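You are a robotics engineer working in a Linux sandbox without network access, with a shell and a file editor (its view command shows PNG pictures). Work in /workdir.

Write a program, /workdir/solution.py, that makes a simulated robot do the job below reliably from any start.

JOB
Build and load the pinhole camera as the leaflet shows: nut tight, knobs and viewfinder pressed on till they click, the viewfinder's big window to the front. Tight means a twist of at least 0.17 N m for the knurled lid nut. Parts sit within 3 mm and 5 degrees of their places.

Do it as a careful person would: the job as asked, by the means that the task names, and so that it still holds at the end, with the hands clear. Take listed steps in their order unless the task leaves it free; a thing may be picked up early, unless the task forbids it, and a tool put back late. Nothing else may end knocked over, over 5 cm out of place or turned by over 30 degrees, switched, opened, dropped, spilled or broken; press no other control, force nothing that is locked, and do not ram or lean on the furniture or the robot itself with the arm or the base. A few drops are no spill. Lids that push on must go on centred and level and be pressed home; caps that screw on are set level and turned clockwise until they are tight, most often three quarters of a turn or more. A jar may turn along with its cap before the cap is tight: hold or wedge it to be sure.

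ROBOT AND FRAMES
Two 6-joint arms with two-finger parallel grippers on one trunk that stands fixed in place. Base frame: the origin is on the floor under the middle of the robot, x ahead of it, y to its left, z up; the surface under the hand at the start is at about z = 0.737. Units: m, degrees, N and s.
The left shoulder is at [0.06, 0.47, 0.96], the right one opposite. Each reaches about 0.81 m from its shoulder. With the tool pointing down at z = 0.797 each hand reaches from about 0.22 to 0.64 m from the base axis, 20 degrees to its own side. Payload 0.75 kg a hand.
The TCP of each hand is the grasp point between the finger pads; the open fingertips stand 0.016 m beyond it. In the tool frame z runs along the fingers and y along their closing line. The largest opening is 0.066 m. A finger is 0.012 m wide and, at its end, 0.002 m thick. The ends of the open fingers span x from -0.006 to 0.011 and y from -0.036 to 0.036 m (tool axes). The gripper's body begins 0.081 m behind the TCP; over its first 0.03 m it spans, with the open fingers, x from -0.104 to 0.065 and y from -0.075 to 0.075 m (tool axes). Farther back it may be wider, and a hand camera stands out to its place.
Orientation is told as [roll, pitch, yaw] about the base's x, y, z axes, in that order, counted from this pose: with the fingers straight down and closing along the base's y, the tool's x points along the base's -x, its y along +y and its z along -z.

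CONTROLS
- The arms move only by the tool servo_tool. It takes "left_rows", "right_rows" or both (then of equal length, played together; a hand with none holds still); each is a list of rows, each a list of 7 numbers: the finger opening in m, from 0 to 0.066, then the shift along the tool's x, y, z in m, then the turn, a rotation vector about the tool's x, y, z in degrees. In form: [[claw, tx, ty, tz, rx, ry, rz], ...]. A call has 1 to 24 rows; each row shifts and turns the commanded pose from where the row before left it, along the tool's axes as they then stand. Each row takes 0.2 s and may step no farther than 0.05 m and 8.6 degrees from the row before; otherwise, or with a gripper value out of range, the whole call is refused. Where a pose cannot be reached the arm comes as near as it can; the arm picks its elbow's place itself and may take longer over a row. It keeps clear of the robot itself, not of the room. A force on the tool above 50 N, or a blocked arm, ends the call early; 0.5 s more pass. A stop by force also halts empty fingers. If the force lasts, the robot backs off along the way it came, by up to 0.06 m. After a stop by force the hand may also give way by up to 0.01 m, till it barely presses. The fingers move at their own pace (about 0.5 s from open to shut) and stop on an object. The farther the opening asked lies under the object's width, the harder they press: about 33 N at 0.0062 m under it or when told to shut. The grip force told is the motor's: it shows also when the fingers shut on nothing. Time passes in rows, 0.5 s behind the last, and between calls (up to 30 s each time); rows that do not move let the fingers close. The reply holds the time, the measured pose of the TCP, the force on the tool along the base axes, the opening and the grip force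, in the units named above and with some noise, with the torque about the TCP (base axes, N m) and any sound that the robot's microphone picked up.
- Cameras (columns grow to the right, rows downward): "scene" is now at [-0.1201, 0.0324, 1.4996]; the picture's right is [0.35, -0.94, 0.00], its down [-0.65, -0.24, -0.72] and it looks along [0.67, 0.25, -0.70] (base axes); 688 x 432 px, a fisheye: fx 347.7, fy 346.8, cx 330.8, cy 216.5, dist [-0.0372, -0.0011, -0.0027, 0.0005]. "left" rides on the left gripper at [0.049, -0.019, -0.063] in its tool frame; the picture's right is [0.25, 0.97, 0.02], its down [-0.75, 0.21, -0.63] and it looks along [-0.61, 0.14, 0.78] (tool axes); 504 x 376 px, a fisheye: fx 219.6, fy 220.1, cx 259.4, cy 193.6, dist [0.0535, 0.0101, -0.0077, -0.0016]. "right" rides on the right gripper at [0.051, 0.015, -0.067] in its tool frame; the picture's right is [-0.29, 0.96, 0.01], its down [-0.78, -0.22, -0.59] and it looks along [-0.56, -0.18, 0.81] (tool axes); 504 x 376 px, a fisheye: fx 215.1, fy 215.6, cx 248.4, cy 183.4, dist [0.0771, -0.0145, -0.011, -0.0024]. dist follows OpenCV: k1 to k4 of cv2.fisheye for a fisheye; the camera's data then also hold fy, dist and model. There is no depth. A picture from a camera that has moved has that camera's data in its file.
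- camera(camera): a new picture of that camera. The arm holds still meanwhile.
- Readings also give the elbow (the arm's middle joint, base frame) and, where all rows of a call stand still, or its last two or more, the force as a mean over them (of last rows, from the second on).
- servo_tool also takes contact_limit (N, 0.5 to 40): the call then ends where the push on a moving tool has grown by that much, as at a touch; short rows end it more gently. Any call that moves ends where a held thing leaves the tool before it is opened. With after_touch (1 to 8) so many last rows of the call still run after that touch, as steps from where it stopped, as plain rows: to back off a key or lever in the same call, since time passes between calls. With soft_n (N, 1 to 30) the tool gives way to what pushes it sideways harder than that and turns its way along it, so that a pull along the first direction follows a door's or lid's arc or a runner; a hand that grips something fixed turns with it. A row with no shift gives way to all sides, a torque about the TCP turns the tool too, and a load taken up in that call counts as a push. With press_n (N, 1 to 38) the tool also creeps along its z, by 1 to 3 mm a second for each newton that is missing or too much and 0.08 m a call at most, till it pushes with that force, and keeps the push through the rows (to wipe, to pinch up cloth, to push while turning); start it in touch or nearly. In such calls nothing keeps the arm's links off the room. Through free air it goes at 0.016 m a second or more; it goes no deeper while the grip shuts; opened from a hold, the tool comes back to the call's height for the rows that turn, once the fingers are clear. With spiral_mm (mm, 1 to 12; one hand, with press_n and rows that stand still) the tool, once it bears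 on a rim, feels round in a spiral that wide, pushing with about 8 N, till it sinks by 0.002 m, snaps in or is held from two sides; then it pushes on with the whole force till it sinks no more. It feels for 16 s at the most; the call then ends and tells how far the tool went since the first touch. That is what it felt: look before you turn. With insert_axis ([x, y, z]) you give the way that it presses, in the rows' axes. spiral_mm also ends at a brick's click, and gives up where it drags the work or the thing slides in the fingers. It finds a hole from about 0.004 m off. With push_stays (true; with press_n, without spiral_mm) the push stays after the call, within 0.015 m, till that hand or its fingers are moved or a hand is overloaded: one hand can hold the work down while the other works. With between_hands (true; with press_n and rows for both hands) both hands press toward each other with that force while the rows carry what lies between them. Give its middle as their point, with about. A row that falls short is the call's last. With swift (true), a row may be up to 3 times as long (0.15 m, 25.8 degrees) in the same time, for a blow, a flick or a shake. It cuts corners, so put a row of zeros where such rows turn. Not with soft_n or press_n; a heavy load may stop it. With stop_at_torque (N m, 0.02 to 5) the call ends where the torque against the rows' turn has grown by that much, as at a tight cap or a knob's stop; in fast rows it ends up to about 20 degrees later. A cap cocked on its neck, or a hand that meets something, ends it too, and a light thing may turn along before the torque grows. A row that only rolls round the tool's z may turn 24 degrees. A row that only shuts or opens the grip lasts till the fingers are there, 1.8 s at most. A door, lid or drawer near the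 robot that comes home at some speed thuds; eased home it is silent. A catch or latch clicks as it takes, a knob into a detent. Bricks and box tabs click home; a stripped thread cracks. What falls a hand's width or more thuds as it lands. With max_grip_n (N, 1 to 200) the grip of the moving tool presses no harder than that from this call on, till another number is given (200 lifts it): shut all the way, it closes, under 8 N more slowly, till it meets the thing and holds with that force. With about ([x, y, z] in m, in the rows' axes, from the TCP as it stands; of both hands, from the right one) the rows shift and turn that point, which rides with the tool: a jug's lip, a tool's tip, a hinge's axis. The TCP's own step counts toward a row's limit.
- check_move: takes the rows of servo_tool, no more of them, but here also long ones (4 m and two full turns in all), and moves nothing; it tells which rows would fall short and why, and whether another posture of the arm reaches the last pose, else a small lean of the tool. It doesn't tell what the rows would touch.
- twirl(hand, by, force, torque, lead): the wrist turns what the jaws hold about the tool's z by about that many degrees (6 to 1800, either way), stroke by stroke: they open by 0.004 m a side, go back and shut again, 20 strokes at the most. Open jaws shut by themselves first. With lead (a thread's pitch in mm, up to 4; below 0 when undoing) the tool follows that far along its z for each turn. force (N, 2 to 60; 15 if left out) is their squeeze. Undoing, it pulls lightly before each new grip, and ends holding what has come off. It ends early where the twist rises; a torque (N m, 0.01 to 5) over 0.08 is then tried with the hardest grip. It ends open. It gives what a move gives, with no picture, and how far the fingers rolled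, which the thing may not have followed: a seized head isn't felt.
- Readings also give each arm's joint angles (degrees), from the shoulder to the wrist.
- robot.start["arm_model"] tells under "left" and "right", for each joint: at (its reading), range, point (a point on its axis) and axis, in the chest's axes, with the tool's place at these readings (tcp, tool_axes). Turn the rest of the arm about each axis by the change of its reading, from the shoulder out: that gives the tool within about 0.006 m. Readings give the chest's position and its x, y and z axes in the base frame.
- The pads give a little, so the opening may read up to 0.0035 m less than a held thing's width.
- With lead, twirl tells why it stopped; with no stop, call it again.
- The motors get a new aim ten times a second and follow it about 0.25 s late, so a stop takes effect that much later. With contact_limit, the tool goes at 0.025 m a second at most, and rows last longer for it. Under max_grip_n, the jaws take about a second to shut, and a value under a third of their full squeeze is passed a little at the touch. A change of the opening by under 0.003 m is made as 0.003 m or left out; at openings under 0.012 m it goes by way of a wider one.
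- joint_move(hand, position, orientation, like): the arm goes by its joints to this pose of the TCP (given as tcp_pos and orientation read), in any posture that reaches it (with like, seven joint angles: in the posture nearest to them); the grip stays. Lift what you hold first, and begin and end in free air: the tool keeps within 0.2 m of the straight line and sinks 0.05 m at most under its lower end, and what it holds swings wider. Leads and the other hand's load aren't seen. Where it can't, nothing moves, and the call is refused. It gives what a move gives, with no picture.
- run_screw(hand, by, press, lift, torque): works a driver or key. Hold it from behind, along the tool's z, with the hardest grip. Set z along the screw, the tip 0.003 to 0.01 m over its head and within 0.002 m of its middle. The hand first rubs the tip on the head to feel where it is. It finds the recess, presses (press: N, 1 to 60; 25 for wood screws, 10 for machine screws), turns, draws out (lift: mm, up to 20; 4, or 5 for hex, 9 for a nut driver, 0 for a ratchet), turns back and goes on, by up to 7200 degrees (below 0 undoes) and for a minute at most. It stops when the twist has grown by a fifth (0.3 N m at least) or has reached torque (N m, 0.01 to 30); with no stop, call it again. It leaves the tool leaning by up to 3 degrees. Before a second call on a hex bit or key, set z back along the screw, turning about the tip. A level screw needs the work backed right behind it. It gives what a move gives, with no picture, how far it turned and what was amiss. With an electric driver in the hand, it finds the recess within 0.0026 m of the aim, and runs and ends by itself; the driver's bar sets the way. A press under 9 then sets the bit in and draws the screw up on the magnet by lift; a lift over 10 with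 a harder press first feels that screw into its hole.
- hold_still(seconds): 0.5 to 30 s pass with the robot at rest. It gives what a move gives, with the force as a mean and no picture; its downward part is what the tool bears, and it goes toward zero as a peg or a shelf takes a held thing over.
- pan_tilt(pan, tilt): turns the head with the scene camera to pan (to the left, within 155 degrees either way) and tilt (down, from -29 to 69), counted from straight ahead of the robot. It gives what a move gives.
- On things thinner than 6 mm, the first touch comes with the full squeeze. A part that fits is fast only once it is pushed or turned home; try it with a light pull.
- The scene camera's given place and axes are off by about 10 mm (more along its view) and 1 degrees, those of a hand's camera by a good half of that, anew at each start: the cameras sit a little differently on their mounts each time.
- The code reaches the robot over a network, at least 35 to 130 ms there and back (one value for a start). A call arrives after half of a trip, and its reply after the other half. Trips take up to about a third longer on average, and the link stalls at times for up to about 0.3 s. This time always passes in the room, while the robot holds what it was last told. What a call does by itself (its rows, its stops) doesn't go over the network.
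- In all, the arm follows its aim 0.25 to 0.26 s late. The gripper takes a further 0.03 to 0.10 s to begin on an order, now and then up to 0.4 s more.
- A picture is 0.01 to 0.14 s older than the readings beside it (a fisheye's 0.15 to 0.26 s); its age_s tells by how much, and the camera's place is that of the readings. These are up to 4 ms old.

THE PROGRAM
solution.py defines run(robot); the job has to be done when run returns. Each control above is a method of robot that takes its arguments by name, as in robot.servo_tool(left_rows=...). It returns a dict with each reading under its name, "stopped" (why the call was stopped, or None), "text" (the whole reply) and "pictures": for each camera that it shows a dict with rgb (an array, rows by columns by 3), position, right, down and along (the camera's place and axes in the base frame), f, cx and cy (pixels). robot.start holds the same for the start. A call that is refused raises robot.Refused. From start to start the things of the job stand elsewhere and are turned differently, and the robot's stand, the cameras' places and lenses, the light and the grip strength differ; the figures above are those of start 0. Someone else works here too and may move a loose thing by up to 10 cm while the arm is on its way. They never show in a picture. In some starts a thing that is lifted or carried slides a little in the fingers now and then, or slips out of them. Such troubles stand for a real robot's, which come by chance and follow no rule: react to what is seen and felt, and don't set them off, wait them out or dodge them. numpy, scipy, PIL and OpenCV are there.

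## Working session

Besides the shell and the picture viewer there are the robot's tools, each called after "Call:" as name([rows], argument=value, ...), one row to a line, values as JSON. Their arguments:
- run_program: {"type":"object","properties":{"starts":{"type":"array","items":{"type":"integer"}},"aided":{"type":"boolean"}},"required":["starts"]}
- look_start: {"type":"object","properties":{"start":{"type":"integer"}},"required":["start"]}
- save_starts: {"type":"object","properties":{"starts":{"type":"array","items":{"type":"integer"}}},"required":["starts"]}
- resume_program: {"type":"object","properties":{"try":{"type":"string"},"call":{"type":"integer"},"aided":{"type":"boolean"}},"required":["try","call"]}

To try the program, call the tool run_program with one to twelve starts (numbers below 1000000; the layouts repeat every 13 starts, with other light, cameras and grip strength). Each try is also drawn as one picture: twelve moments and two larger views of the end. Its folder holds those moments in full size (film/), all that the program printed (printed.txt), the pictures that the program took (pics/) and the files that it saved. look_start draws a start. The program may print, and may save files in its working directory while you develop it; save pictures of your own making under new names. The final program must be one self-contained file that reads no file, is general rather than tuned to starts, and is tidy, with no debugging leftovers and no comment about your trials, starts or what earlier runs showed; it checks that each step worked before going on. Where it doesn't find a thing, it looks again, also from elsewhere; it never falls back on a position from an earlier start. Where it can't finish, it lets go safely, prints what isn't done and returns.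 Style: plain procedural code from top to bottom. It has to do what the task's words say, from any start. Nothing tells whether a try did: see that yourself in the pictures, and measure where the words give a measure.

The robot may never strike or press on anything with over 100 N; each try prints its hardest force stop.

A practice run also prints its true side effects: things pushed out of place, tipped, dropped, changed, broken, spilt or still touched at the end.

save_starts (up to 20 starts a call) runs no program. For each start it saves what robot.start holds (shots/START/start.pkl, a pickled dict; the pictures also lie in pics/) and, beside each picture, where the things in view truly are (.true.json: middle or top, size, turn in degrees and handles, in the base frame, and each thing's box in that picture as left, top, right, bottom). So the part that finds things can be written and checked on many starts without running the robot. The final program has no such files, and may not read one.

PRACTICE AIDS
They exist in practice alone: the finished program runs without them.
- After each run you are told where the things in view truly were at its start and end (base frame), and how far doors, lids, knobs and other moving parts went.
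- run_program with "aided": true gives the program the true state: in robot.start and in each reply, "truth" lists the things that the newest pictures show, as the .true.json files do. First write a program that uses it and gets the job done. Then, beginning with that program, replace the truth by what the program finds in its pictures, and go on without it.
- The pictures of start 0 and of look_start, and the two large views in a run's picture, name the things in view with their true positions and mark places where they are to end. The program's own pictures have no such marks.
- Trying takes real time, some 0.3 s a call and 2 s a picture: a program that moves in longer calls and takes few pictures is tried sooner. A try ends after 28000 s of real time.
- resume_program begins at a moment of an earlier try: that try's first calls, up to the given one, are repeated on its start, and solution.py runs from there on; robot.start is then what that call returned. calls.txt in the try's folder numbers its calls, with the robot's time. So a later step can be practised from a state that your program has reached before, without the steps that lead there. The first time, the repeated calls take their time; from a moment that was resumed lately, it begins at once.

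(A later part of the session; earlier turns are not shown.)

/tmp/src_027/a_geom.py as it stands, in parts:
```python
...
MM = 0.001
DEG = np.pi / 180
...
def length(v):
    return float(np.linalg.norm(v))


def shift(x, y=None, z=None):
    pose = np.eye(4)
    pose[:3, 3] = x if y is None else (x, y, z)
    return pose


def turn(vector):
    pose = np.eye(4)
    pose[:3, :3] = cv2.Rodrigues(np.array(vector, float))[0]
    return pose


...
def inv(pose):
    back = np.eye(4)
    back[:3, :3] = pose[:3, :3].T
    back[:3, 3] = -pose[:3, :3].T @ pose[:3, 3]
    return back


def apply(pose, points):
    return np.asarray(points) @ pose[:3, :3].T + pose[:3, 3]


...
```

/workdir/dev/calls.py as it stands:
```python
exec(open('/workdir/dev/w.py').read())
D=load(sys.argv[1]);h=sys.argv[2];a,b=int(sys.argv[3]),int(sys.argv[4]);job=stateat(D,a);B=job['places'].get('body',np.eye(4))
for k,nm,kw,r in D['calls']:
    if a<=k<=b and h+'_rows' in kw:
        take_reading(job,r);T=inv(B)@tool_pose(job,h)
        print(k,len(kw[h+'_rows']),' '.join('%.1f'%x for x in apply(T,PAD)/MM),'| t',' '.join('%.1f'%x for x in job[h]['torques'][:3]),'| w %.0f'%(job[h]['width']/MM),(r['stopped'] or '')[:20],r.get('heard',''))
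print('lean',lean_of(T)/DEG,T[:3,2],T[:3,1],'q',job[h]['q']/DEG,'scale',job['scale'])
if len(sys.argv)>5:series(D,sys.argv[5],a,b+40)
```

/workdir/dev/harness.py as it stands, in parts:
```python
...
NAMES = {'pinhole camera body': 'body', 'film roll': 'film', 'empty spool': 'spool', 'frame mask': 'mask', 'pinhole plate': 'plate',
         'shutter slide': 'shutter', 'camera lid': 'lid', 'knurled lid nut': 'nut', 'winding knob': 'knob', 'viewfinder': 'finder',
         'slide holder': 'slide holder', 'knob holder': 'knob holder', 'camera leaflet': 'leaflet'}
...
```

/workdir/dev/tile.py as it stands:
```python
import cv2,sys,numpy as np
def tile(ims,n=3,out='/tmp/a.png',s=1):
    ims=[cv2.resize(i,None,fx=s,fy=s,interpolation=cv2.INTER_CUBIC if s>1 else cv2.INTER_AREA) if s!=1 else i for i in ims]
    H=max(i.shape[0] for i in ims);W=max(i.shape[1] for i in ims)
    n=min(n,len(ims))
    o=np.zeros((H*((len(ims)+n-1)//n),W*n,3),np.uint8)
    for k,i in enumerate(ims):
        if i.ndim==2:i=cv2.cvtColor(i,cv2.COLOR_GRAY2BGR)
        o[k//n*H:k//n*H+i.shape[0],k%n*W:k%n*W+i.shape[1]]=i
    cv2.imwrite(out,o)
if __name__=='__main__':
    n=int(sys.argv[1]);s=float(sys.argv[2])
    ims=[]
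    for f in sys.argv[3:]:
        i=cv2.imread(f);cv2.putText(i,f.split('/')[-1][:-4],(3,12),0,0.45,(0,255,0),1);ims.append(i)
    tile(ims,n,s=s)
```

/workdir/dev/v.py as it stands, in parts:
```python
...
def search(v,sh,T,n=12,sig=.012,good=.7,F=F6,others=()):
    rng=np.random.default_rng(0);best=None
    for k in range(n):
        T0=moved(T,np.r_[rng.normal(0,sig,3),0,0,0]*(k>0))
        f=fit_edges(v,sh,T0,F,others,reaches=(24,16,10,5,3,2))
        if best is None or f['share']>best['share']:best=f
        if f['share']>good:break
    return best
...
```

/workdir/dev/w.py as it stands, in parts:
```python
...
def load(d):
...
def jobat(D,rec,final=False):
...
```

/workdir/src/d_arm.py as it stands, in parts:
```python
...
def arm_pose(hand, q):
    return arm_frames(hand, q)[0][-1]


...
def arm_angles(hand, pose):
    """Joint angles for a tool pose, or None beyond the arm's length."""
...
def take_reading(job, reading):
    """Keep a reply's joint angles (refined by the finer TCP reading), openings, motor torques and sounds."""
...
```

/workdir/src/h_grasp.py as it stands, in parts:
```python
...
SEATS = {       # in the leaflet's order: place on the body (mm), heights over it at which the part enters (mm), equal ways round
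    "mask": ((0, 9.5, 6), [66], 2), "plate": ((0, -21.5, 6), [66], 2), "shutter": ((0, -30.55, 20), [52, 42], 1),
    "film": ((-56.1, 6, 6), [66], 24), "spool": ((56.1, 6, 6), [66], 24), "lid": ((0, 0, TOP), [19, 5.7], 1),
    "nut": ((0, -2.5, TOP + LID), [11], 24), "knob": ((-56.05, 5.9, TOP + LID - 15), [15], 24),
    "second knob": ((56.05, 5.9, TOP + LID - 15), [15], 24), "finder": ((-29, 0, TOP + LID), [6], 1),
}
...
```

```bash
cd /workdir && cat > dev/knobs.py <<'EOF'
import glob,re,sys
for d in sorted(glob.glob('/workdir/runs/%s_start*'%sys.argv[1])):
    try: L=open(d+'/notes.txt').read().split('\n')
    except: continue
    reel={};out=[];pr=[]
    for l in L:
        w=l.split()
        if len(w)<3: continue
        m=re.search(r'FITTED (film|spool) TRUE off \[(.*)\]',l)
        if m: reel[m[1]]=[round(float(x),1) for x in m[2].split()[:2]]
        if w[1]=='press':
            if w[2]=='3': pr.append(0)
            if pr: pr[-1]=int(w[2])
        if (w[1]=='FITTED' and w[2] in('knob','second','finder')) or (w[1]=='cpu' and pr):
            out.append('%s%s%s'%(w[2][0] if w[1]!='cpu' else 'FAIL',reel.get({'knob':'film','second':'spool'}.get(w[2]),''),pr));pr=[]
    if out: print(d.split('/')[-1].replace('_start','_'),' '.join(out).replace(', ',','))
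EOF
python3 dev/knobs.py '02[0-9]'
```

```text
020_1 FAIL[27]
020_5 FAIL[18,18,18]
024_5 k[-0.7,-1.2][15] s[-1.0,1.2][18] f[18]
024_6 k[0.5,0.9][9] s[0.2,0.7][6] f[6]
025_0 k[0.3,1.1][15]
025_10 k[-1.3,-1.8][3] s[1.8,1.2][9] f[15]
025_11 k[-0.3,-1.1][18]
025_12 k[-2.0,0.3][12] s[-1.1,-0.0][21] f[24]
025_3 k[0.0,-0.1][6]
025_4 k[-1.3,1.4][3]
025_7 k[0.3,2.1][6] s[0.6,-2.1][6] f[15]
025_8 k[1.4,-1.4][12]
025_9 k[0.5,-1.5][21] s[0.8,-1.6][15] f[24]
026_1 k[-1.7,-0.7][12] s[-1.1,1.2][18] f[18]
026_11 k[0.1,0.9][18] FAIL[27]
026_2 k[0.2,0.1][21] s[-0.0,0.4][18] f[24]
026_3 k[-1.6,1.3][6] s[0.4,0.4][6] f[18]
026_8 k[0.5,0.7][15] s[-0.9,1.3][12]
027_14 k[6] s[-0.2,1.0][3] f[12]
027_16 k[-2.4,-0.5][18] s[0.1,2.9][21] f[18]
027_19 k[-2.3,1.6][27,9] s[1.1,1.5][15] f[6]
027_20 s[-1.8,0.8][9]
027_22 f[18]
028_39 k[0.4,1.1][9] s[2.2,-2.3][12] f[9]
028_40 k[-1.5,-0.8][9] s[-1.3,1.2][6] f[15]
028_41 k[6] s[9] f[15]
028_43 k[0.2,-0.1][6] s[-0.8,0.5][9] f[6]
028_46 k[1.4,-0.3][15] s[0.6,1.1][18] f[15]
028_47 k[1.4,0.4][15] s[0.4,1.0][9] f[21]
029_42 k[-0.1,-1.1][18] s[-0.3,1.6][27] f[3]
029_44 k[0.9,0.6][15] s[1.3,0.1][15] f[30,30,39,42,21]
029_45 k[0.7,0.9][15] s[1.6,-1.8][12] f[6]
029_48 k[-1.2,1.0][6] FAIL[30,39,27,30,27,24,21,24,33,33,27,33,27,18,27,21,33,30,27,30,24,24,24,27]
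029_50 k[-0.9,0.1][6] s[0.9,-0.7][3] f[12]
029_51 k[1.0,-2.3][15] s[1.9,1.6][21] f[15]
029_52 k[1.4,0.8][6] s[-1.3,-0.4][6] f[18]
029_53 k[1.2,1.6][15] s[-0.6,0.7][18] f[18]
029_56 k[-1.0,-0.6][12] s[1.8,-2.2][12] f[6]
029_62 k[-0.1,2.0][9] s[-0.1,1.6][12] f[21]
```

```bash
cd /workdir && ./n 029_44 975 1075 "press (6|9|12|18|24|33|36) " | cut -c1-100 | head -60; cat > /tmp/t.py <<'EOF'
exec(open('/workdir/dev/w.py').read())
D=load('029_44');job=jobat(D,D['views'][-1]);print(job['scale'])
last=None
for k,_,_,r in D['calls']:
    if 985<=k<=1701:
        T=r.get('truth') or []
        b=[t for t in T if 'body' in t['name']];ks=[t for t in T if t['name']=='viewfinder']
        if not b or not ks: continue
        b=b[0];B=shift(b['centre'])@turn(Z*b['yaw']*DEG)@shift(np.array([0,4,-45.5])*MM*job['scale'])
        want=np.array(SEATS['finder'][0])*MM*job['scale']+job['shapes']['finder']['middle']
        o=np.round((apply(inv(B),ks[0]['centre'])-want)/MM).astype(int).tolist()+[ks[0]['tilt']]
        if o!=last and (k<1050 or abs(o[2]-last[2])>1) or 'heard' in r: print(k,o,r.get('heard',''),end='; ')
        last=o
EOF
python3 /tmp/t.py | sed 's/, /,/g' | cut -c1-3000
```

```text
983 sight 3 0.803 [0.5 -0.1 -1.9 0.6 0.9 0]
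997 hover 5.61 [-0.4 0.9 0 0.2 -0.1 -0.1]
998 rub -3.97 [-0.3 0.5 -0.1] -2.27
1006 sight 3 0.768 [-0.2 0 0.1 1.6 -1.9 -0.1]
1006 entered [-0.3 -0.4 1.2 -2 -1.3 -0.3] 5.77
1009 rub -1.69 [0.2 0.1 0.3] -1.94
1010 press 3 [-3.4 5.7 7.7] [-26.7 -0.2 83.8]
1014 press 15 [-1.9 2.7 22.6] [-26.6 -0.1 83.5]
1016 press 21 [4.4 -7.2 32.5] [-28.2 -0.1 78.6]
1018 press 27 [-1.9 3.3 36.9] [-28.3 -0.2 78.6]
1019 press 30 [1.4 -2.2 41.5] [-28.3 -0.2 78.6]
1021 rub 0.109 [0.7 -2.6 0.4] 4.16
1022 rub -0.3 [0.5 -1.6 0.8] -2.83
1023 press 3 [-0.7 2.4 12.3] [-28.1 -0.1 82.3]
1027 press 15 [-2.8 5.2 26.6] [-27.9 0.2 81.8]
1029 press 21 [-1 3.8 32.7] [-28.8 0.3 78.7]
1031 press 27 [-0.9 3.5 38.9] [-28.9 0.3 78.7]
1032 press 30 [-0.4 1.9 43.3] [-28.9 0.2 78.7]
1034 rub -0.799 [-0.6 -3.2 0.6] 4.2
1035 press 3 [5.4 -9 -3.8] [-29.9 1 81.7]
1039 press 15 [1.3 -1.7 9.8] [-30.9 1.9 81.6]
1041 press 21 [2.7 -2.4 15.3] [-32.8 1.4 78.8]
1043 press 27 [3.2 -3.9 23.3] [-32.9 1.6 78.6]
1044 press 30 [6.6 -9.1 28.7] [-32.9 1.7 78.5]
1047 REPLY servo_tool {'stopped in row 4 (left hand)': 'the force on the tool passed its limit at 50
1048 press 39 [-5.3 8.2 -0.3] [-33.3 1.5 78.7]
1050 rub -2 [-0.4 -6.4 0.4] 4.37
1051 press 3 [6.6 -10.6 -4.3] [-34.3 0.8 79.6]
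1055 press 15 [7.2 -11.5 11.5] [-35.7 1.2 79.1]
1057 press 21 [8.5 -12.2 19.5] [-35.8 1.2 78.8]
1059 press 27 [8.8 -13.2 27.3] [-35.9 1.1 78.8]
1060 press 30 [7.4 -11.3 31.2] [-35.9 1.1 78.8]
1063 press 39 [2.9 -4.8 40.1] [-36 1.1 78.7]
1064 press 42 [3.5 -6.5 44.3] [-36 1.1 78.7]
1065 seat finder left True 0
1075 sight 3 0.865 [-4 -0.1 -8.2 -1.3 -15.7 -0.1]
0.9609487252013155
985 [0,0,15,1] ; 986 [1,1,12,1] ; 988 [0,0,12,1] ; 989 [-2,0,11,0] ; 991 [0,-1,12,1] ; 992 [1,0,12,1] ; 993 [-2,0,11,0] ; 994 [0,1,12,1] ; 995 [-1,-1,11,1] ; 996 [1,1,12,1] ; 998 [-1,0,2,0] ; 1003 [-1,0,2,1] ; 1004 [-1,0,2,0] ; 1007 [0,0,2,0] ; 1009 [-1,0,2,1] ; 1010 [-1,0,2,0] ; 1011 [0,0,2,0] ; 1012 [-1,0,1,0] ; 1015 [-1,-1,1,0] ; 1016 [-1,-1,2,2] ; 1018 [-1,-1,2,1] ; 1021 [0,-1,6,2] ; 1022 [0,-1,5,1] ; 1025 [0,0,5,1] ; 1026 [-1,0,5,1] ; 1027 [0,0,5,2] ; 1028 [-1,0,3,2] ; 1030 [0,0,3,2] ; 1033 [0,-1,3,2] ; 1034 [-1,0,6,2] ; 1035 [-1,-1,6,2] ; 1039 [-1,0,6,2] ; 1041 [-4,0,5,12] ; 1042 [-3,0,5,12] ; 1045 [-3,0,4,12] ; 1046 [-3,0,4,13] ; 1047 [-3,0,5,13] ; 1050 [-3,0,7,13] ; 1051 [-4,-1,5,13] ; 1066 [-8,-1,26,15] ; 1076 [4,-1,25,14] ; 1077 [3,0,23,11] ; 1079 [2,1,19,5] ; 1081 [3,1,16,2] ; 1082 [1,0,13,1] ; 1083 [0,-1,5,1] ; 1092 [2,1,14,1] ; 1097 [1,1,6,2] ; 1106 [-1,-2,12,1] ; 1107 [0,-1,9,1] ; 1108 [2,0,15,1] ; 1109 [1,0,10,1] ; 1110 [-1,-1,5,1] ; 1119 [-1,-2,11,2] ; 1120 [-3,-2,19,2] ; 1123 [3,-1,23,1] ; 1124 [2,-2,14,2] ; 1132 [3,0,24,1] ; 1133 [0,0,13,1] ; 1137 [0,0,5,1] ; 1146 [1,1,15,1] ; 1147 [0,1,13,1] ; 1150 [-3,1,6,2] ; 1159 [-1,4,16,2] ; 1160 [-1,1,11,1] ; 1163 [3,1,6,1] ; 1172 [4,1,14,1] ; 1173 [4,1,19,1] ; 1185 [3,1,16,0] ; 1186 [1,0,12,1] ; 1187 [0,0,6,2] ; 1196 [-2,1,11,2] ; 1198 [1,1,9,1] ; 1199 [1,2,15,1] ; 1200 [1,1,13,1] ; 1202 [0,1,6,2] ; 1211 [2,-1,11,1] ; 1214 [-1,0,6,2] ; 1223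 [-1,-2,10,2] ; 1224 [-2,-2,19,2] ; 1227 [1,-1,22,1] ; 1228 [2,-1,16,1] ; 1236 [1,-1,14,1] ; 1248 [-1,-2,6,2] ; 1257 [2,-1,11,2] ; 1258 [3,-2,18,2] ; 1259 [-1,-4,10,2] ; 1261 [2,-1,15,2] ; 1262 [3,-3,13,1] ; 1264 [0,-2,6,2] ; 1273 [1,-5,9,2] ; 1274 [2,0,14,2] ; 1275 [2,0,12,2] ; 1286 [2,0,6,2] ; 1295 [4,-1,10,2] ; 1296 [3,0,31,2] ; 1297 [-420,99,290,19] ; 1308 [-243,411,137,18] ; 1310 [-8,277,133,20] ; 1312 [-10,45,139,16] ; 1315 [11,-49,50,19] ; 1317 [-110,114,-63,3] ; 1318 [-112,115,-68,3] ; 1319 [-107,120,-71,3] ; 1320 [-108,118,-77,0] ; 1333 [-106,119,-54,0] ; 1334 [-1,1,19,1] ; 1335 [2,0,17,1] ; 1344 [2,0,15,1] ; 1345 [-1,-1,2,2] ; 1362 [-1,0,1,0] snap; 1363 [-1,0,2,0] pop; 
```

```bash
cd /workdir && grep -n "FINGER_TIP =\|FINGER_ROOT =" src/*.py; grep -n '"sounds"' src/*.py | cut -c1-170; ./n 029_44 639 665 | cut -c1-110; python3 dev/calls.py 029_44 right 647 661; ./n 029_52 425 665 "hover" | cut -c1-90 | awk '!/ rub /||NR%12==0' | head -70
```

```text
src/e_look.py:4:FINGER_TIP = np.array([(-1.3, 0, 15.4), (8.5, 0, 15.4), (8.5, 2.0, 15.4), (-1.3, 2.0, 15.4)]) * MM   # y from the pad outwards
src/e_look.py:5:FINGER_ROOT = np.array([(-28.4, 7.6, -60), (23.7, 7.6, -60), (23.7, 35.2, -60), (-28.4, 35.2, -60)]) * MM
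src/d_arm.py:91:    job["sounds"] += [reading["heard"]] if "heard" in reading else []
src/e_look.py:173:           "sounds": [], "dice": np.random.default_rng(0)}
src/j_seat.py:89:    return any(word in sound for sound in job["sounds"] for word in ("snap", "click"))
src/j_seat.py:97:    job["sounds"] = []
639 place body 0.868 360 [0.1 -1.4 0.7] [-0.4 -0.4 -0.2]
639 FITTED nut TRUE off [0.2 -0.5 3.6] yaw 129 tilt 0
644 place body 0.774 948 [0.3 -0.8 -1.1] [-0.5 -0.3 -0.2]
647 place body 0.825 468 [-0.8 0.8 -0.6] [0.8 0 0.1]
649 reach [1 0.4 0 0.1 0 0.2]
650 STRAINED right [-2.3 -5 2]
653 STRAINED right [-3 -5.7 -2.7]
654 STRAINED right [-3 -5.8 -2.5]
655 STRAINED right [-2.9 -5.7 -2.5]
656 STRAINED right [-2.8 -5.8 -2.4]
657 STRAINED right [-2.9 -6.1 -1.3]
658 STRAINED right [-3 -6.1 -1.3]
658 reach [-4.4 0.6 -2.7 0.5 0.3 0.9]
660 steady right 65 54
661 place body 0.822 380 [2.3 -0.1 1] [-0.2 0.6 1.6]
664 down 0.861 [0.6 -0.7]
665 lid felt 0.472
648 8 79.9 -3.0 53.0 | t -0.7 -2.0 2.2 | w 66  
649 4 79.5 -1.6 53.8 | t -0.1 -2.0 1.9 | w 66  
650 10 62.2 3.4 49.2 | t -2.3 -5.0 2.0 | w 66  
651 4 61.4 4.7 48.2 | t -1.9 -4.7 1.4 | w 66  
652 4 61.1 4.3 47.5 | t -2.4 -4.7 -1.9 | w 66  
653 4 60.7 3.6 47.4 | t -3.0 -5.7 -2.7 | w 66  
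654 4 60.7 3.6 47.4 | t -3.0 -5.8 -2.5 | w 66  
655 4 60.7 3.6 47.4 | t -2.9 -5.7 -2.5 | w 66  
656 4 60.7 3.6 47.4 | t -2.8 -5.8 -2.4 | w 66  
657 4 60.7 3.6 47.4 | t -2.9 -6.1 -1.3 | w 66  
658 4 60.7 3.6 47.4 | t -3.0 -6.1 -1.3 | w 66  
659 2 60.5 2.6 47.1 | t -2.9 -5.8 -0.6 | w 54  
660 2 60.5 2.6 47.1 | t -2.5 -5.6 0.0 | w 54  
lean 65.16862593536949 [-0.91  0.01 -0.42] [0.01 1.   0.01] q [ 35.03  42.64 107.89  96.22  58.2   34.53] scale 0.9609487252013155
464 rub -1.51 [0.7 0.4 -0.4] -4.17
493 sight 3 0.821 [-15.9 2 2.1 -1.8 -14.1 0.1]
537 sight 3 0.848 [-6.3 1.5 -2.2 -1.2 -5.9 0]
537 entered [5.8 2.9 73.9 3.4 -6.3 -0.2] 70
539 seat spool left True 0.015
550 sight 3 0.847 [0.3 0.4 -0.3 0.2 0.2 0]
601 rub -0.329 [0.6 -1.7 0.3] -3.01
625 sight 3 0.828 [2.7 -0.9 0.3 0.9 2.4 0]
643 sight 3 0.822 [0.8 -0.7 -0.1 0.4 0.8 0]
643 entered [-1 -1.1 54.9 -0.3 0.2 0] 70
646 lower 45.4 [3.5 1.1 50.4 0.2 -0.8 0] 1.35
648 lower 35.9 [3 0.9 36.1 0.1 -0.4 -0.1] 2.76
649 lower 26.5 [2.6 1 23.2 0.2 -0.5 -0.1] 4.07
650 lower 17 [3.3 0.4 17.4 0.1 -0.7 0] -2.47
658 place body 0.822 739 [0.3 -0.3 0.3] [0 0.1 -0.1]
665 place body 0.814 718 [0.3 -0.1 0.1] [0 0 0]
665 FITTED spool TRUE off [-1.3 -0.4 0] yaw -122 tilt 0
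665 move lid right 2.91 22.6 right
```

```bash
cd /workdir && ./n 029_52 404 445 | cut -c1-100; cat > dev/trk.py <<'EOF'
exec(open('/workdir/dev/w.py').read())
run,part,a,b=sys.argv[1],sys.argv[2],int(sys.argv[3]),int(sys.argv[4]);step=int(sys.argv[5]) if len(sys.argv)>5 else 0
D=load(run);job=jobat(D,D['views'][-1]);last=None;out=[]
for k,_,_,r in D['calls']:
    if a<=k<=b:
        T=r.get('truth') or []
        B=[t for t in T if 'body' in t['name']];ks=[t for t in T if NAMES.get(t['name'])==part.replace('second ','')]
        if not B or not ks: continue
        B=B[0];B=shift(B['centre'])@turn(Z*B['yaw']*DEG)@shift(np.array([0,4,-45.5])*MM*job['scale'])
        want=np.array(SEATS[part][0])*MM*job['scale']+job['shapes'][part]['middle']
        t=min(ks,key=lambda t:length(apply(inv(B),t['centre'])-want))
        o=np.round((apply(inv(B),t['centre'])-want)/MM).astype(int).tolist()+[t['tilt']]
        if last is None or np.abs(np.array(o)-last).max()>step or 'heard' in r: out.append('%d:%s%s'%(k,','.join(map(str,o)),r.get('heard','')));last=o
print(round(job['scale'],3),' '.join(out))
EOF
python3 dev/trk.py 029_52 spool 415 665 1
```

```text
404 place body 0.823 674 [0.1 -0.4 0.2] [0 0 0]
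404 FITTED film TRUE off [1.4 0.8 0] yaw 95 tilt 0
404 fetch spool left 1.04 14.9
408 place spool 0.968 350 [0.2 -0.6 -0.7] [-0.1 0.1 0]
411 down 0.658 [0.7 -0.2]
413 closed spool 25.2 26.5 [-0.5 0.1 0.8]
414 seat spool left True 0.012
422 sight 3 0.842 [0.3 -0.5 0.3 0.5 0.4 0]
436 hover 3.52 [-1.1 1.6 0 -0.1 -0.2 0]
437 rub 0.0365 [-1.3 2.4 0] -3.91
438 rub -0.281 [0.4 0.5 -0.6] -4.63
439 rub -0.607 [1.2 -0.8 -0.6] -4.35
441 hover 6.29 [0.5 0.2 0 -0.5 -0.2 0.4]
442 rub -0.694 [0 0.2 0.3] -3.61
443 rub -0.393 [-0.9 1.3 0.9] -4.01
444 rub -0.725 [-0.1 -0.7 -0.7] -4.53
1.06 415:0,-2,83,1 423:0,-1,80,0 424:2,2,81,1 425:3,2,76,1 426:2,3,74,0 430:2,-1,73,1 431:2,1,78,0 432:1,2,75,0 436:3,2,73,0 437:3,2,70,0 438:2,1,69,2 440:2,2,80,4 441:4,1,76,4 442:3,1,69,4 445:2,3,77,6 446:4,2,74,6 449:6,1,84,7 450:6,2,78,7 452:3,1,74,6 454:4,2,70,6 456:4,1,70,8 457:4,1,73,8 458:4,1,76,9 459:7,2,76,9 461:5,2,75,9 462:3,2,70,8 463:6,1,69,7 465:5,2,76,11 466:4,3,74,11 467:7,5,81,12 468:7,5,76,11 470:5,3,74,11 473:7,4,75,11 476:6,4,81,12 477:8,5,77,12 478:6,4,70,11 480:4,3,70,13 481:5,2,75,13 482:3,2,83,13 485:5,3,85,14 486:8,5,79,14 494:8,5,81,12 496:5,3,81,9 497:4,3,81,7 499:2,2,80,4 502:1,1,79,2 504:-2,0,70,0 505:5,2,97,3 506:-2,0,70,1 507:4,0,84,1 508:-4,0,45,5 509:-2,0,58,6 510:3,2,77,4 511:2,2,73,4 512:11,4,102,7 513:4,1,69,4 514:3,1,69,6 515:7,4,74,2 516:5,1,74,2 517:7,2,87,4 518:-3,0,58,3 519:2,1,76,4 520:0,0,77,3 521:5,1,82,5 522:0,0,69,5 523:3,2,78,6 524:3,2,81,6 526:3,1,73,5 527:3,1,85,6 528:2,1,72,5 529:5,3,97,7 530:1,1,69,6 531:3,2,73,7 540:-16,-2,126,1 541:2,3,88,0 542:2,1,84,1 543:-1,0,77,1 552:-1,1,65,0 553:1,1,76,1 556:1,0,73,1 557:1,1,77,1 558:4,2,77,2 560:-2,1,76,0 561:3,1,78,1 564:1,1,74,1 565:2,1,72,1 566:-1,1,72,0 567:-1,3,77,1 568:2,1,77,1 571:0,0,77,1 575:4,2,78,2 576:2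,2,78,1 579:1,1,74,1 580:3,1,70,1 581:0,-2,69,1 582:1,0,77,3 583:3,3,77,3 587:-2,3,71,2 589:-1,5,70,2 590:2,5,78,3 594:2,1,78,3 596:2,4,78,3 599:2,3,70,2 601:0,2,70,2 604:2,3,78,3 605:4,4,79,4 606:2,4,77,3 607:0,2,78,3 608:3,3,78,3 609:2,3,70,3 611:2,3,72,3 612:3,2,78,4 613:5,2,78,4 616:2,4,92,3 617:5,5,90,4 618:3,5,80,3 626:-2,1,79,2 627:1,2,77,2 628:-2,1,79,1 629:4,3,78,2 630:0,1,75,1 633:-1,1,77,1 634:1,1,78,1 635:0,0,59,1 636:0,-1,55,1 646:1,2,50,0 647:-1,1,40,1 648:0,0,36,0 649:-1,1,23,0 650:0,0,17,0 651:-1,1,13,0 652:0,1,17,0 654:-1,0,15,1 655:-1,0,0,0
```

```bash
cd /workdir && cat > dev/qs.py <<'EOF'
exec(open('/workdir/dev/w.py').read())
run,h,a,b=sys.argv[1],sys.argv[2],int(sys.argv[3]),int(sys.argv[4])
D=load(run);job=jobat(D,D['views'][-1]);q0=None
for k,nm,kw,r in D['calls']:
    if a-1<=k<=b and nm=='servo_tool':
        take_reading(job,r);q=job[h]['q'].copy()
        if q0 is not None and h+'_rows' in kw:
            T=np.eye(4)
            for row in kw[h+'_rows']: T=T@shift(np.array(row[1:4]))@turn(np.array(row[4:])*DEG)
            qa=arm_angles(h,arm_pose(h,q0)@T)
            print(k,'cmd',None if qa is None else np.round((qa-q0)/DEG,2),'got',np.round((q-q0)/DEG,2),'t',np.round(job[h]['torques'][:3],1))
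        q0=q
print(q/DEG)
EOF
python3 dev/qs.py 029_52 left 423 437 | tr -s ' '; python3 dev/qs.py 029_52 left 503 513 | tr -s ' '; sed -n 53,66p src/h_grasp.py; grep -n "def seating_cost" -B32 -A8 src/h_grasp.py | cut -d- -f2-
```

```text
424 cmd [-0. 0. -0. -0.33 -0.44 0.22] got [-0.01 -0.02 0.03 -0.6 -0.65 0.54] t [-0.1 -2.2 -0.7]
425 cmd [-0. 0.69 0.03 0.29 -0.01 -0.51] got [ 0. 0.41 0.19 0.2 -0.56 -0.43] t [ 0.1 -2.3 -1. ]
426 cmd [ 0.01 -0.01 0.02 -0.24 -0.09 0.53] got [ 0.02 0.23 -0.01 -0.44 -0.02 0.59] t [-0.2 -2.2 -0. ]
427 cmd [-0.01 0.01 -0.02 0.42 0.29 -0.6 ] got [ 0.01 0.05 -0. 0.14 0.32 -0.27] t [-0.3 -2.1 0.7]
428 cmd [ 0.01 0. -0. 0.11 0.06 0. ] got [0. 0. 0. 0. 0. 0.] t [-0.2 -1.9 0.7]
429 cmd [-0. 0. -0. 0.13 0.06 -0. ] got [0. 0. 0. 0. 0. 0.] t [-0.3 -2. 0.7]
430 cmd [-0. 0. -0. 0.13 0.06 -0. ] got [-0.01 -0. 0.02 0.77 -0. -0.64] t [ 0.2 -1.8 -1.9]
431 cmd [-0.01 -3.17 0.06 -0.55 -0.03 0.22] got [-0.01 -0.51 -0.01 -0.52 0.22 0.59] t [-0.4 4.5 1.3]
432 cmd [ 0.01 3.04 0.02 0.01 -0.12 0. ] got [ 0.01 0.27 -0.03 -0.3 0.02 0.02] t [-0.1 -2.4 -0.5]
433 cmd [ 0. 0. -0.01 0.09 -0.1 0.01] got [-0. 0.04 0.01 0.2 -0.03 -0.06] t [ 0. -2.7 -0.6]
434 cmd [-0. -0. 0.01 0. -0.09 -0. ] got [0. 0. 0. 0. 0. 0.] t [ 0. -2.5 -0.6]
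435 cmd [ 0. 0.01 -0.03 0. -0.09 -0. ] got [ 0.02 0.04 0.02 -0. -0.01 0.08] t [ 0.2 -2.5 0.4]
436 cmd [-0.01 0. -0.01 0.01 -0.1 -0.01] got [-0.03 0.18 -0.06 0.01 -0.5 -0.07] t [-0. -1.8 -0.4]
437 cmd [ 0.01 1.05 -0.01 -0. 0.01 0.01] got [ 0.01 0.37 -0.03 0.05 -0.14 0.02] t [-0.2 -3.9 -1.9]
[61.62 44.23 55.4 -2.57 65.63 -1.14]
503 cmd [ 0.01 1.65 -3.12 0.07 1.86 0. ] got [0.01 0.02 0.01 0.18 0.06 0.03] t [ 0.3 -2.2 -0.8]
504 cmd [ 0.01 0.87 -0.18 -0.05 0.67 0.01] got [-0. 2.51 -3.37 -0.04 2.36 0.05] t [ 0. -2.2 -1. ]
505 cmd [-0. -3.12 -1.02 -0.24 -0.28 -0.01] got [-0.06 -2.17 -0.86 -0. -0.33 -0.11] t [0.4 1.8 0.9]
506 cmd [0.02 3.25 1.08 0.25 0.14 0.01] got [0.04 2.54 0.15 0. 0.55 0.02] t [-0. -2.4 -1.2]
507 cmd [-0. -2.28 -1.39 -0.01 0.08 -0.01] got [-0.02 -0.86 -0.94 0.07 -0.09 -0. ] t [0.2 1.3 0.6]
508 cmd [ 0.01 2.24 1.28 -0.18 -0.06 0.01] got [ 0.03 0.78 5.82 -0.1 -2.76 0.01] t [0.2 4.3 1.7]
509 cmd [-0.01 0.96 0.08 0.24 0.14 -0.02] got [-0. 0.44 -3.39 0.18 2.37 0.02] t [ 0.2 -1.7 -0.7]
510 cmd [-0.01 -3.46 -1.34 -0.35 -0.22 -0. ] got [-0.02 -0.87 -1.83 -0.32 0.22 -0.08] t [0.2 3.9 1.9]
511 cmd [ 0.01 2.41 0.73 0.31 -0.36 0.01] got [-0.05 -0.76 2.26 0.3 -1.33 0.01] t [ 0.3 -1.4 -0.6]
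512 cmd [-0.01 -3.25 -0.02 0. -0.7 0. ] got [-0.03 -1.32 -2.84 0.01 0.85 -0.03] t [0.1 0.3 0.2]
513 cmd None got [0.01 3.13 0. 0.08 0.48 0.01] t [-0.1 -3.2 -1.6]
[60.93 65.73 12.9 -0.47 99.87 -1.96]
def posture_cost(job, hand, pose, rise, slack=0.0):
    """How awkward it is for an arm to work at a pose and up to a height over it (inf if it cannot)."""
    cost = 0.0
    for height in (0, rise):
        q = angles_for(job, hand, shift(height * Z) @ pose, slack)
        if q is None:
            return np.inf
        to_limit = np.minimum(q - LOWEST, HIGHEST - q) / (np.array([10, 10, 20, 30, 25, 20]) * DEG)
        cost = max(cost, 0.6 * np.clip(1 - to_limit, 0, 2).max() + 0.15 * abs(q[3]) + 0.03 * abs(q[5]))
    return cost


def hand_room(job, hand, pose, width, name):
    """The room that a hand at a pose leaves to all but one part; the wider parts of the hand count with a margin."""

def seat_poses(job, name):
    """The equally good poses of a part in the body's frame."""
    place, _, ways = SEATS[name]
    poses = [shift(np.array(place) * job["scale"] * MM) @ turn(Z * 2 * np.pi * k / ways) for k in range(ways)]
    if name == "nut":
        poses += [pose @ shift(2 * job["shapes"][name]["middle"]) @ turn(X * np.pi) for pose in poses]
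    return poses


def best_seating(job, hand, name, grasp, slack=0.0):
    """The cheapest way to bring a part so held to its seat: cost, seat pose in the body's frame, height of release.

    slack (an angle) eases the limits, for a grip that came out a little different from its plan."""
    rise = SEATS[name][1][0] * job["scale"] * MM + 0.012
    options = []
    for seat in seat_poses(job, name):
        tool = job["places"]["body"] @ seat @ grasp["pose"]
        if lean_of(tool) < (20 * DEG if name in ("nut", *PRESSED_ON) else MOST_LEAN) + slack:
            options.append((lean_of(tool) + posture_cost(job, hand, tool, rise, slack), seat, tool))
    best = (np.inf, None, 0.0)
    for cost, seat, tool in sorted(options, key=lambda option: option[0]):
        for drop in np.array((0, 3, 6, 9, 12, 15, 18, 22, 27, 33) if name in DROPPED_IN else (0, 2)) * MM:
            if cost + 25 * drop < best[0] and hand_room(job, hand, shift(drop * Z) @ tool, release_opening(grasp["width"]), name) > MM - 0.015 * slack:
                best = (cost + 25 * drop, seat, drop)
    return best


def release_opening(width):
    return float(np.clip(width + 7 * MM, 0.0125, OPEN))


138:def seating_cost(job, hand, name, grasp):
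    return best_seating(job, hand, name, grasp)[0] if grasp["drawback"] < 2 else np.inf


def plan_grasp(job, name, then=lambda hand, grasp: 0.0):
    """The best empty hand, grasp and opening for picking a part up, or None. then(hand, grasp) is the cost of what is to follow."""
    least, plan, pose = np.inf, None, job["places"][name]
    options = [(cost, hand, grasp) for hand in HANDS if not job[hand]["holds"] for cost, grasp in pick_options(job, hand, name, pose)]
    for cost, hand, grasp in sorted(options, key=lambda option: option[0]):
```

```bash
cd /workdir && cat > dev/lands.py <<'EOF'
import glob,re,sys,collections
C=collections.defaultdict(collections.Counter)
for d in sorted(glob.glob('/workdir/runs/%s_start*'%sys.argv[1])):
    part=None;seq=None
    for l in open(d+'/notes.txt'):
        w=l.split()
        if len(w)<3: continue
        if w[1]=='seat': part=w[2].replace('second','knob')
        if w[1]=='hover': seq=(seq or [])+[0]
        elif w[1]=='rub' and seq: seq[-1]+=1;last=float(w[2])
        elif w[1]=='sight' and seq: C[part][''.join(map(str,seq))+('' if last<-2.2 else 'X')]+=1;seq=None
for p,c in C.items(): print(p,' '.join('%s:%d'%x for x in c.most_common()))
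EOF
python3 dev/lands.py '02[5-9]'
```

```text
mask 1:17 2:16 4:7 3:5 6:4 92:2 7:1
plate 1:16 2:16 3:4 4:2 6:2 5:2 112:1 7:1
shutter 11:13 12:11 21:3 912:2 911:2 14:2 13:2 32:1 92:1 72:1 71:1 27:1 921:1 31:1 15:1 25:1
film 1:34 2:6 3331:3 112:2 1110:1 115:1 111111X:1 4:1 11116:1 111:1
spool 1:32 2:7 3:3 31:3 33333X:2 5:1 111111X:1 33333:1
lid 11:23 12:6 21:6 13:2 16:2 31:1 15:1 36:1 32:1 43:1
nut 1:28 2:8 4:1 8:1 9:1 6:1 3:1
knob 1:33 2:24 3:8 5:4 4:2 7:1 11111:1 1X:1 98:1
finder 2:11 3:9 1:8 999X:4 4:2 6:1 111111X:1
```

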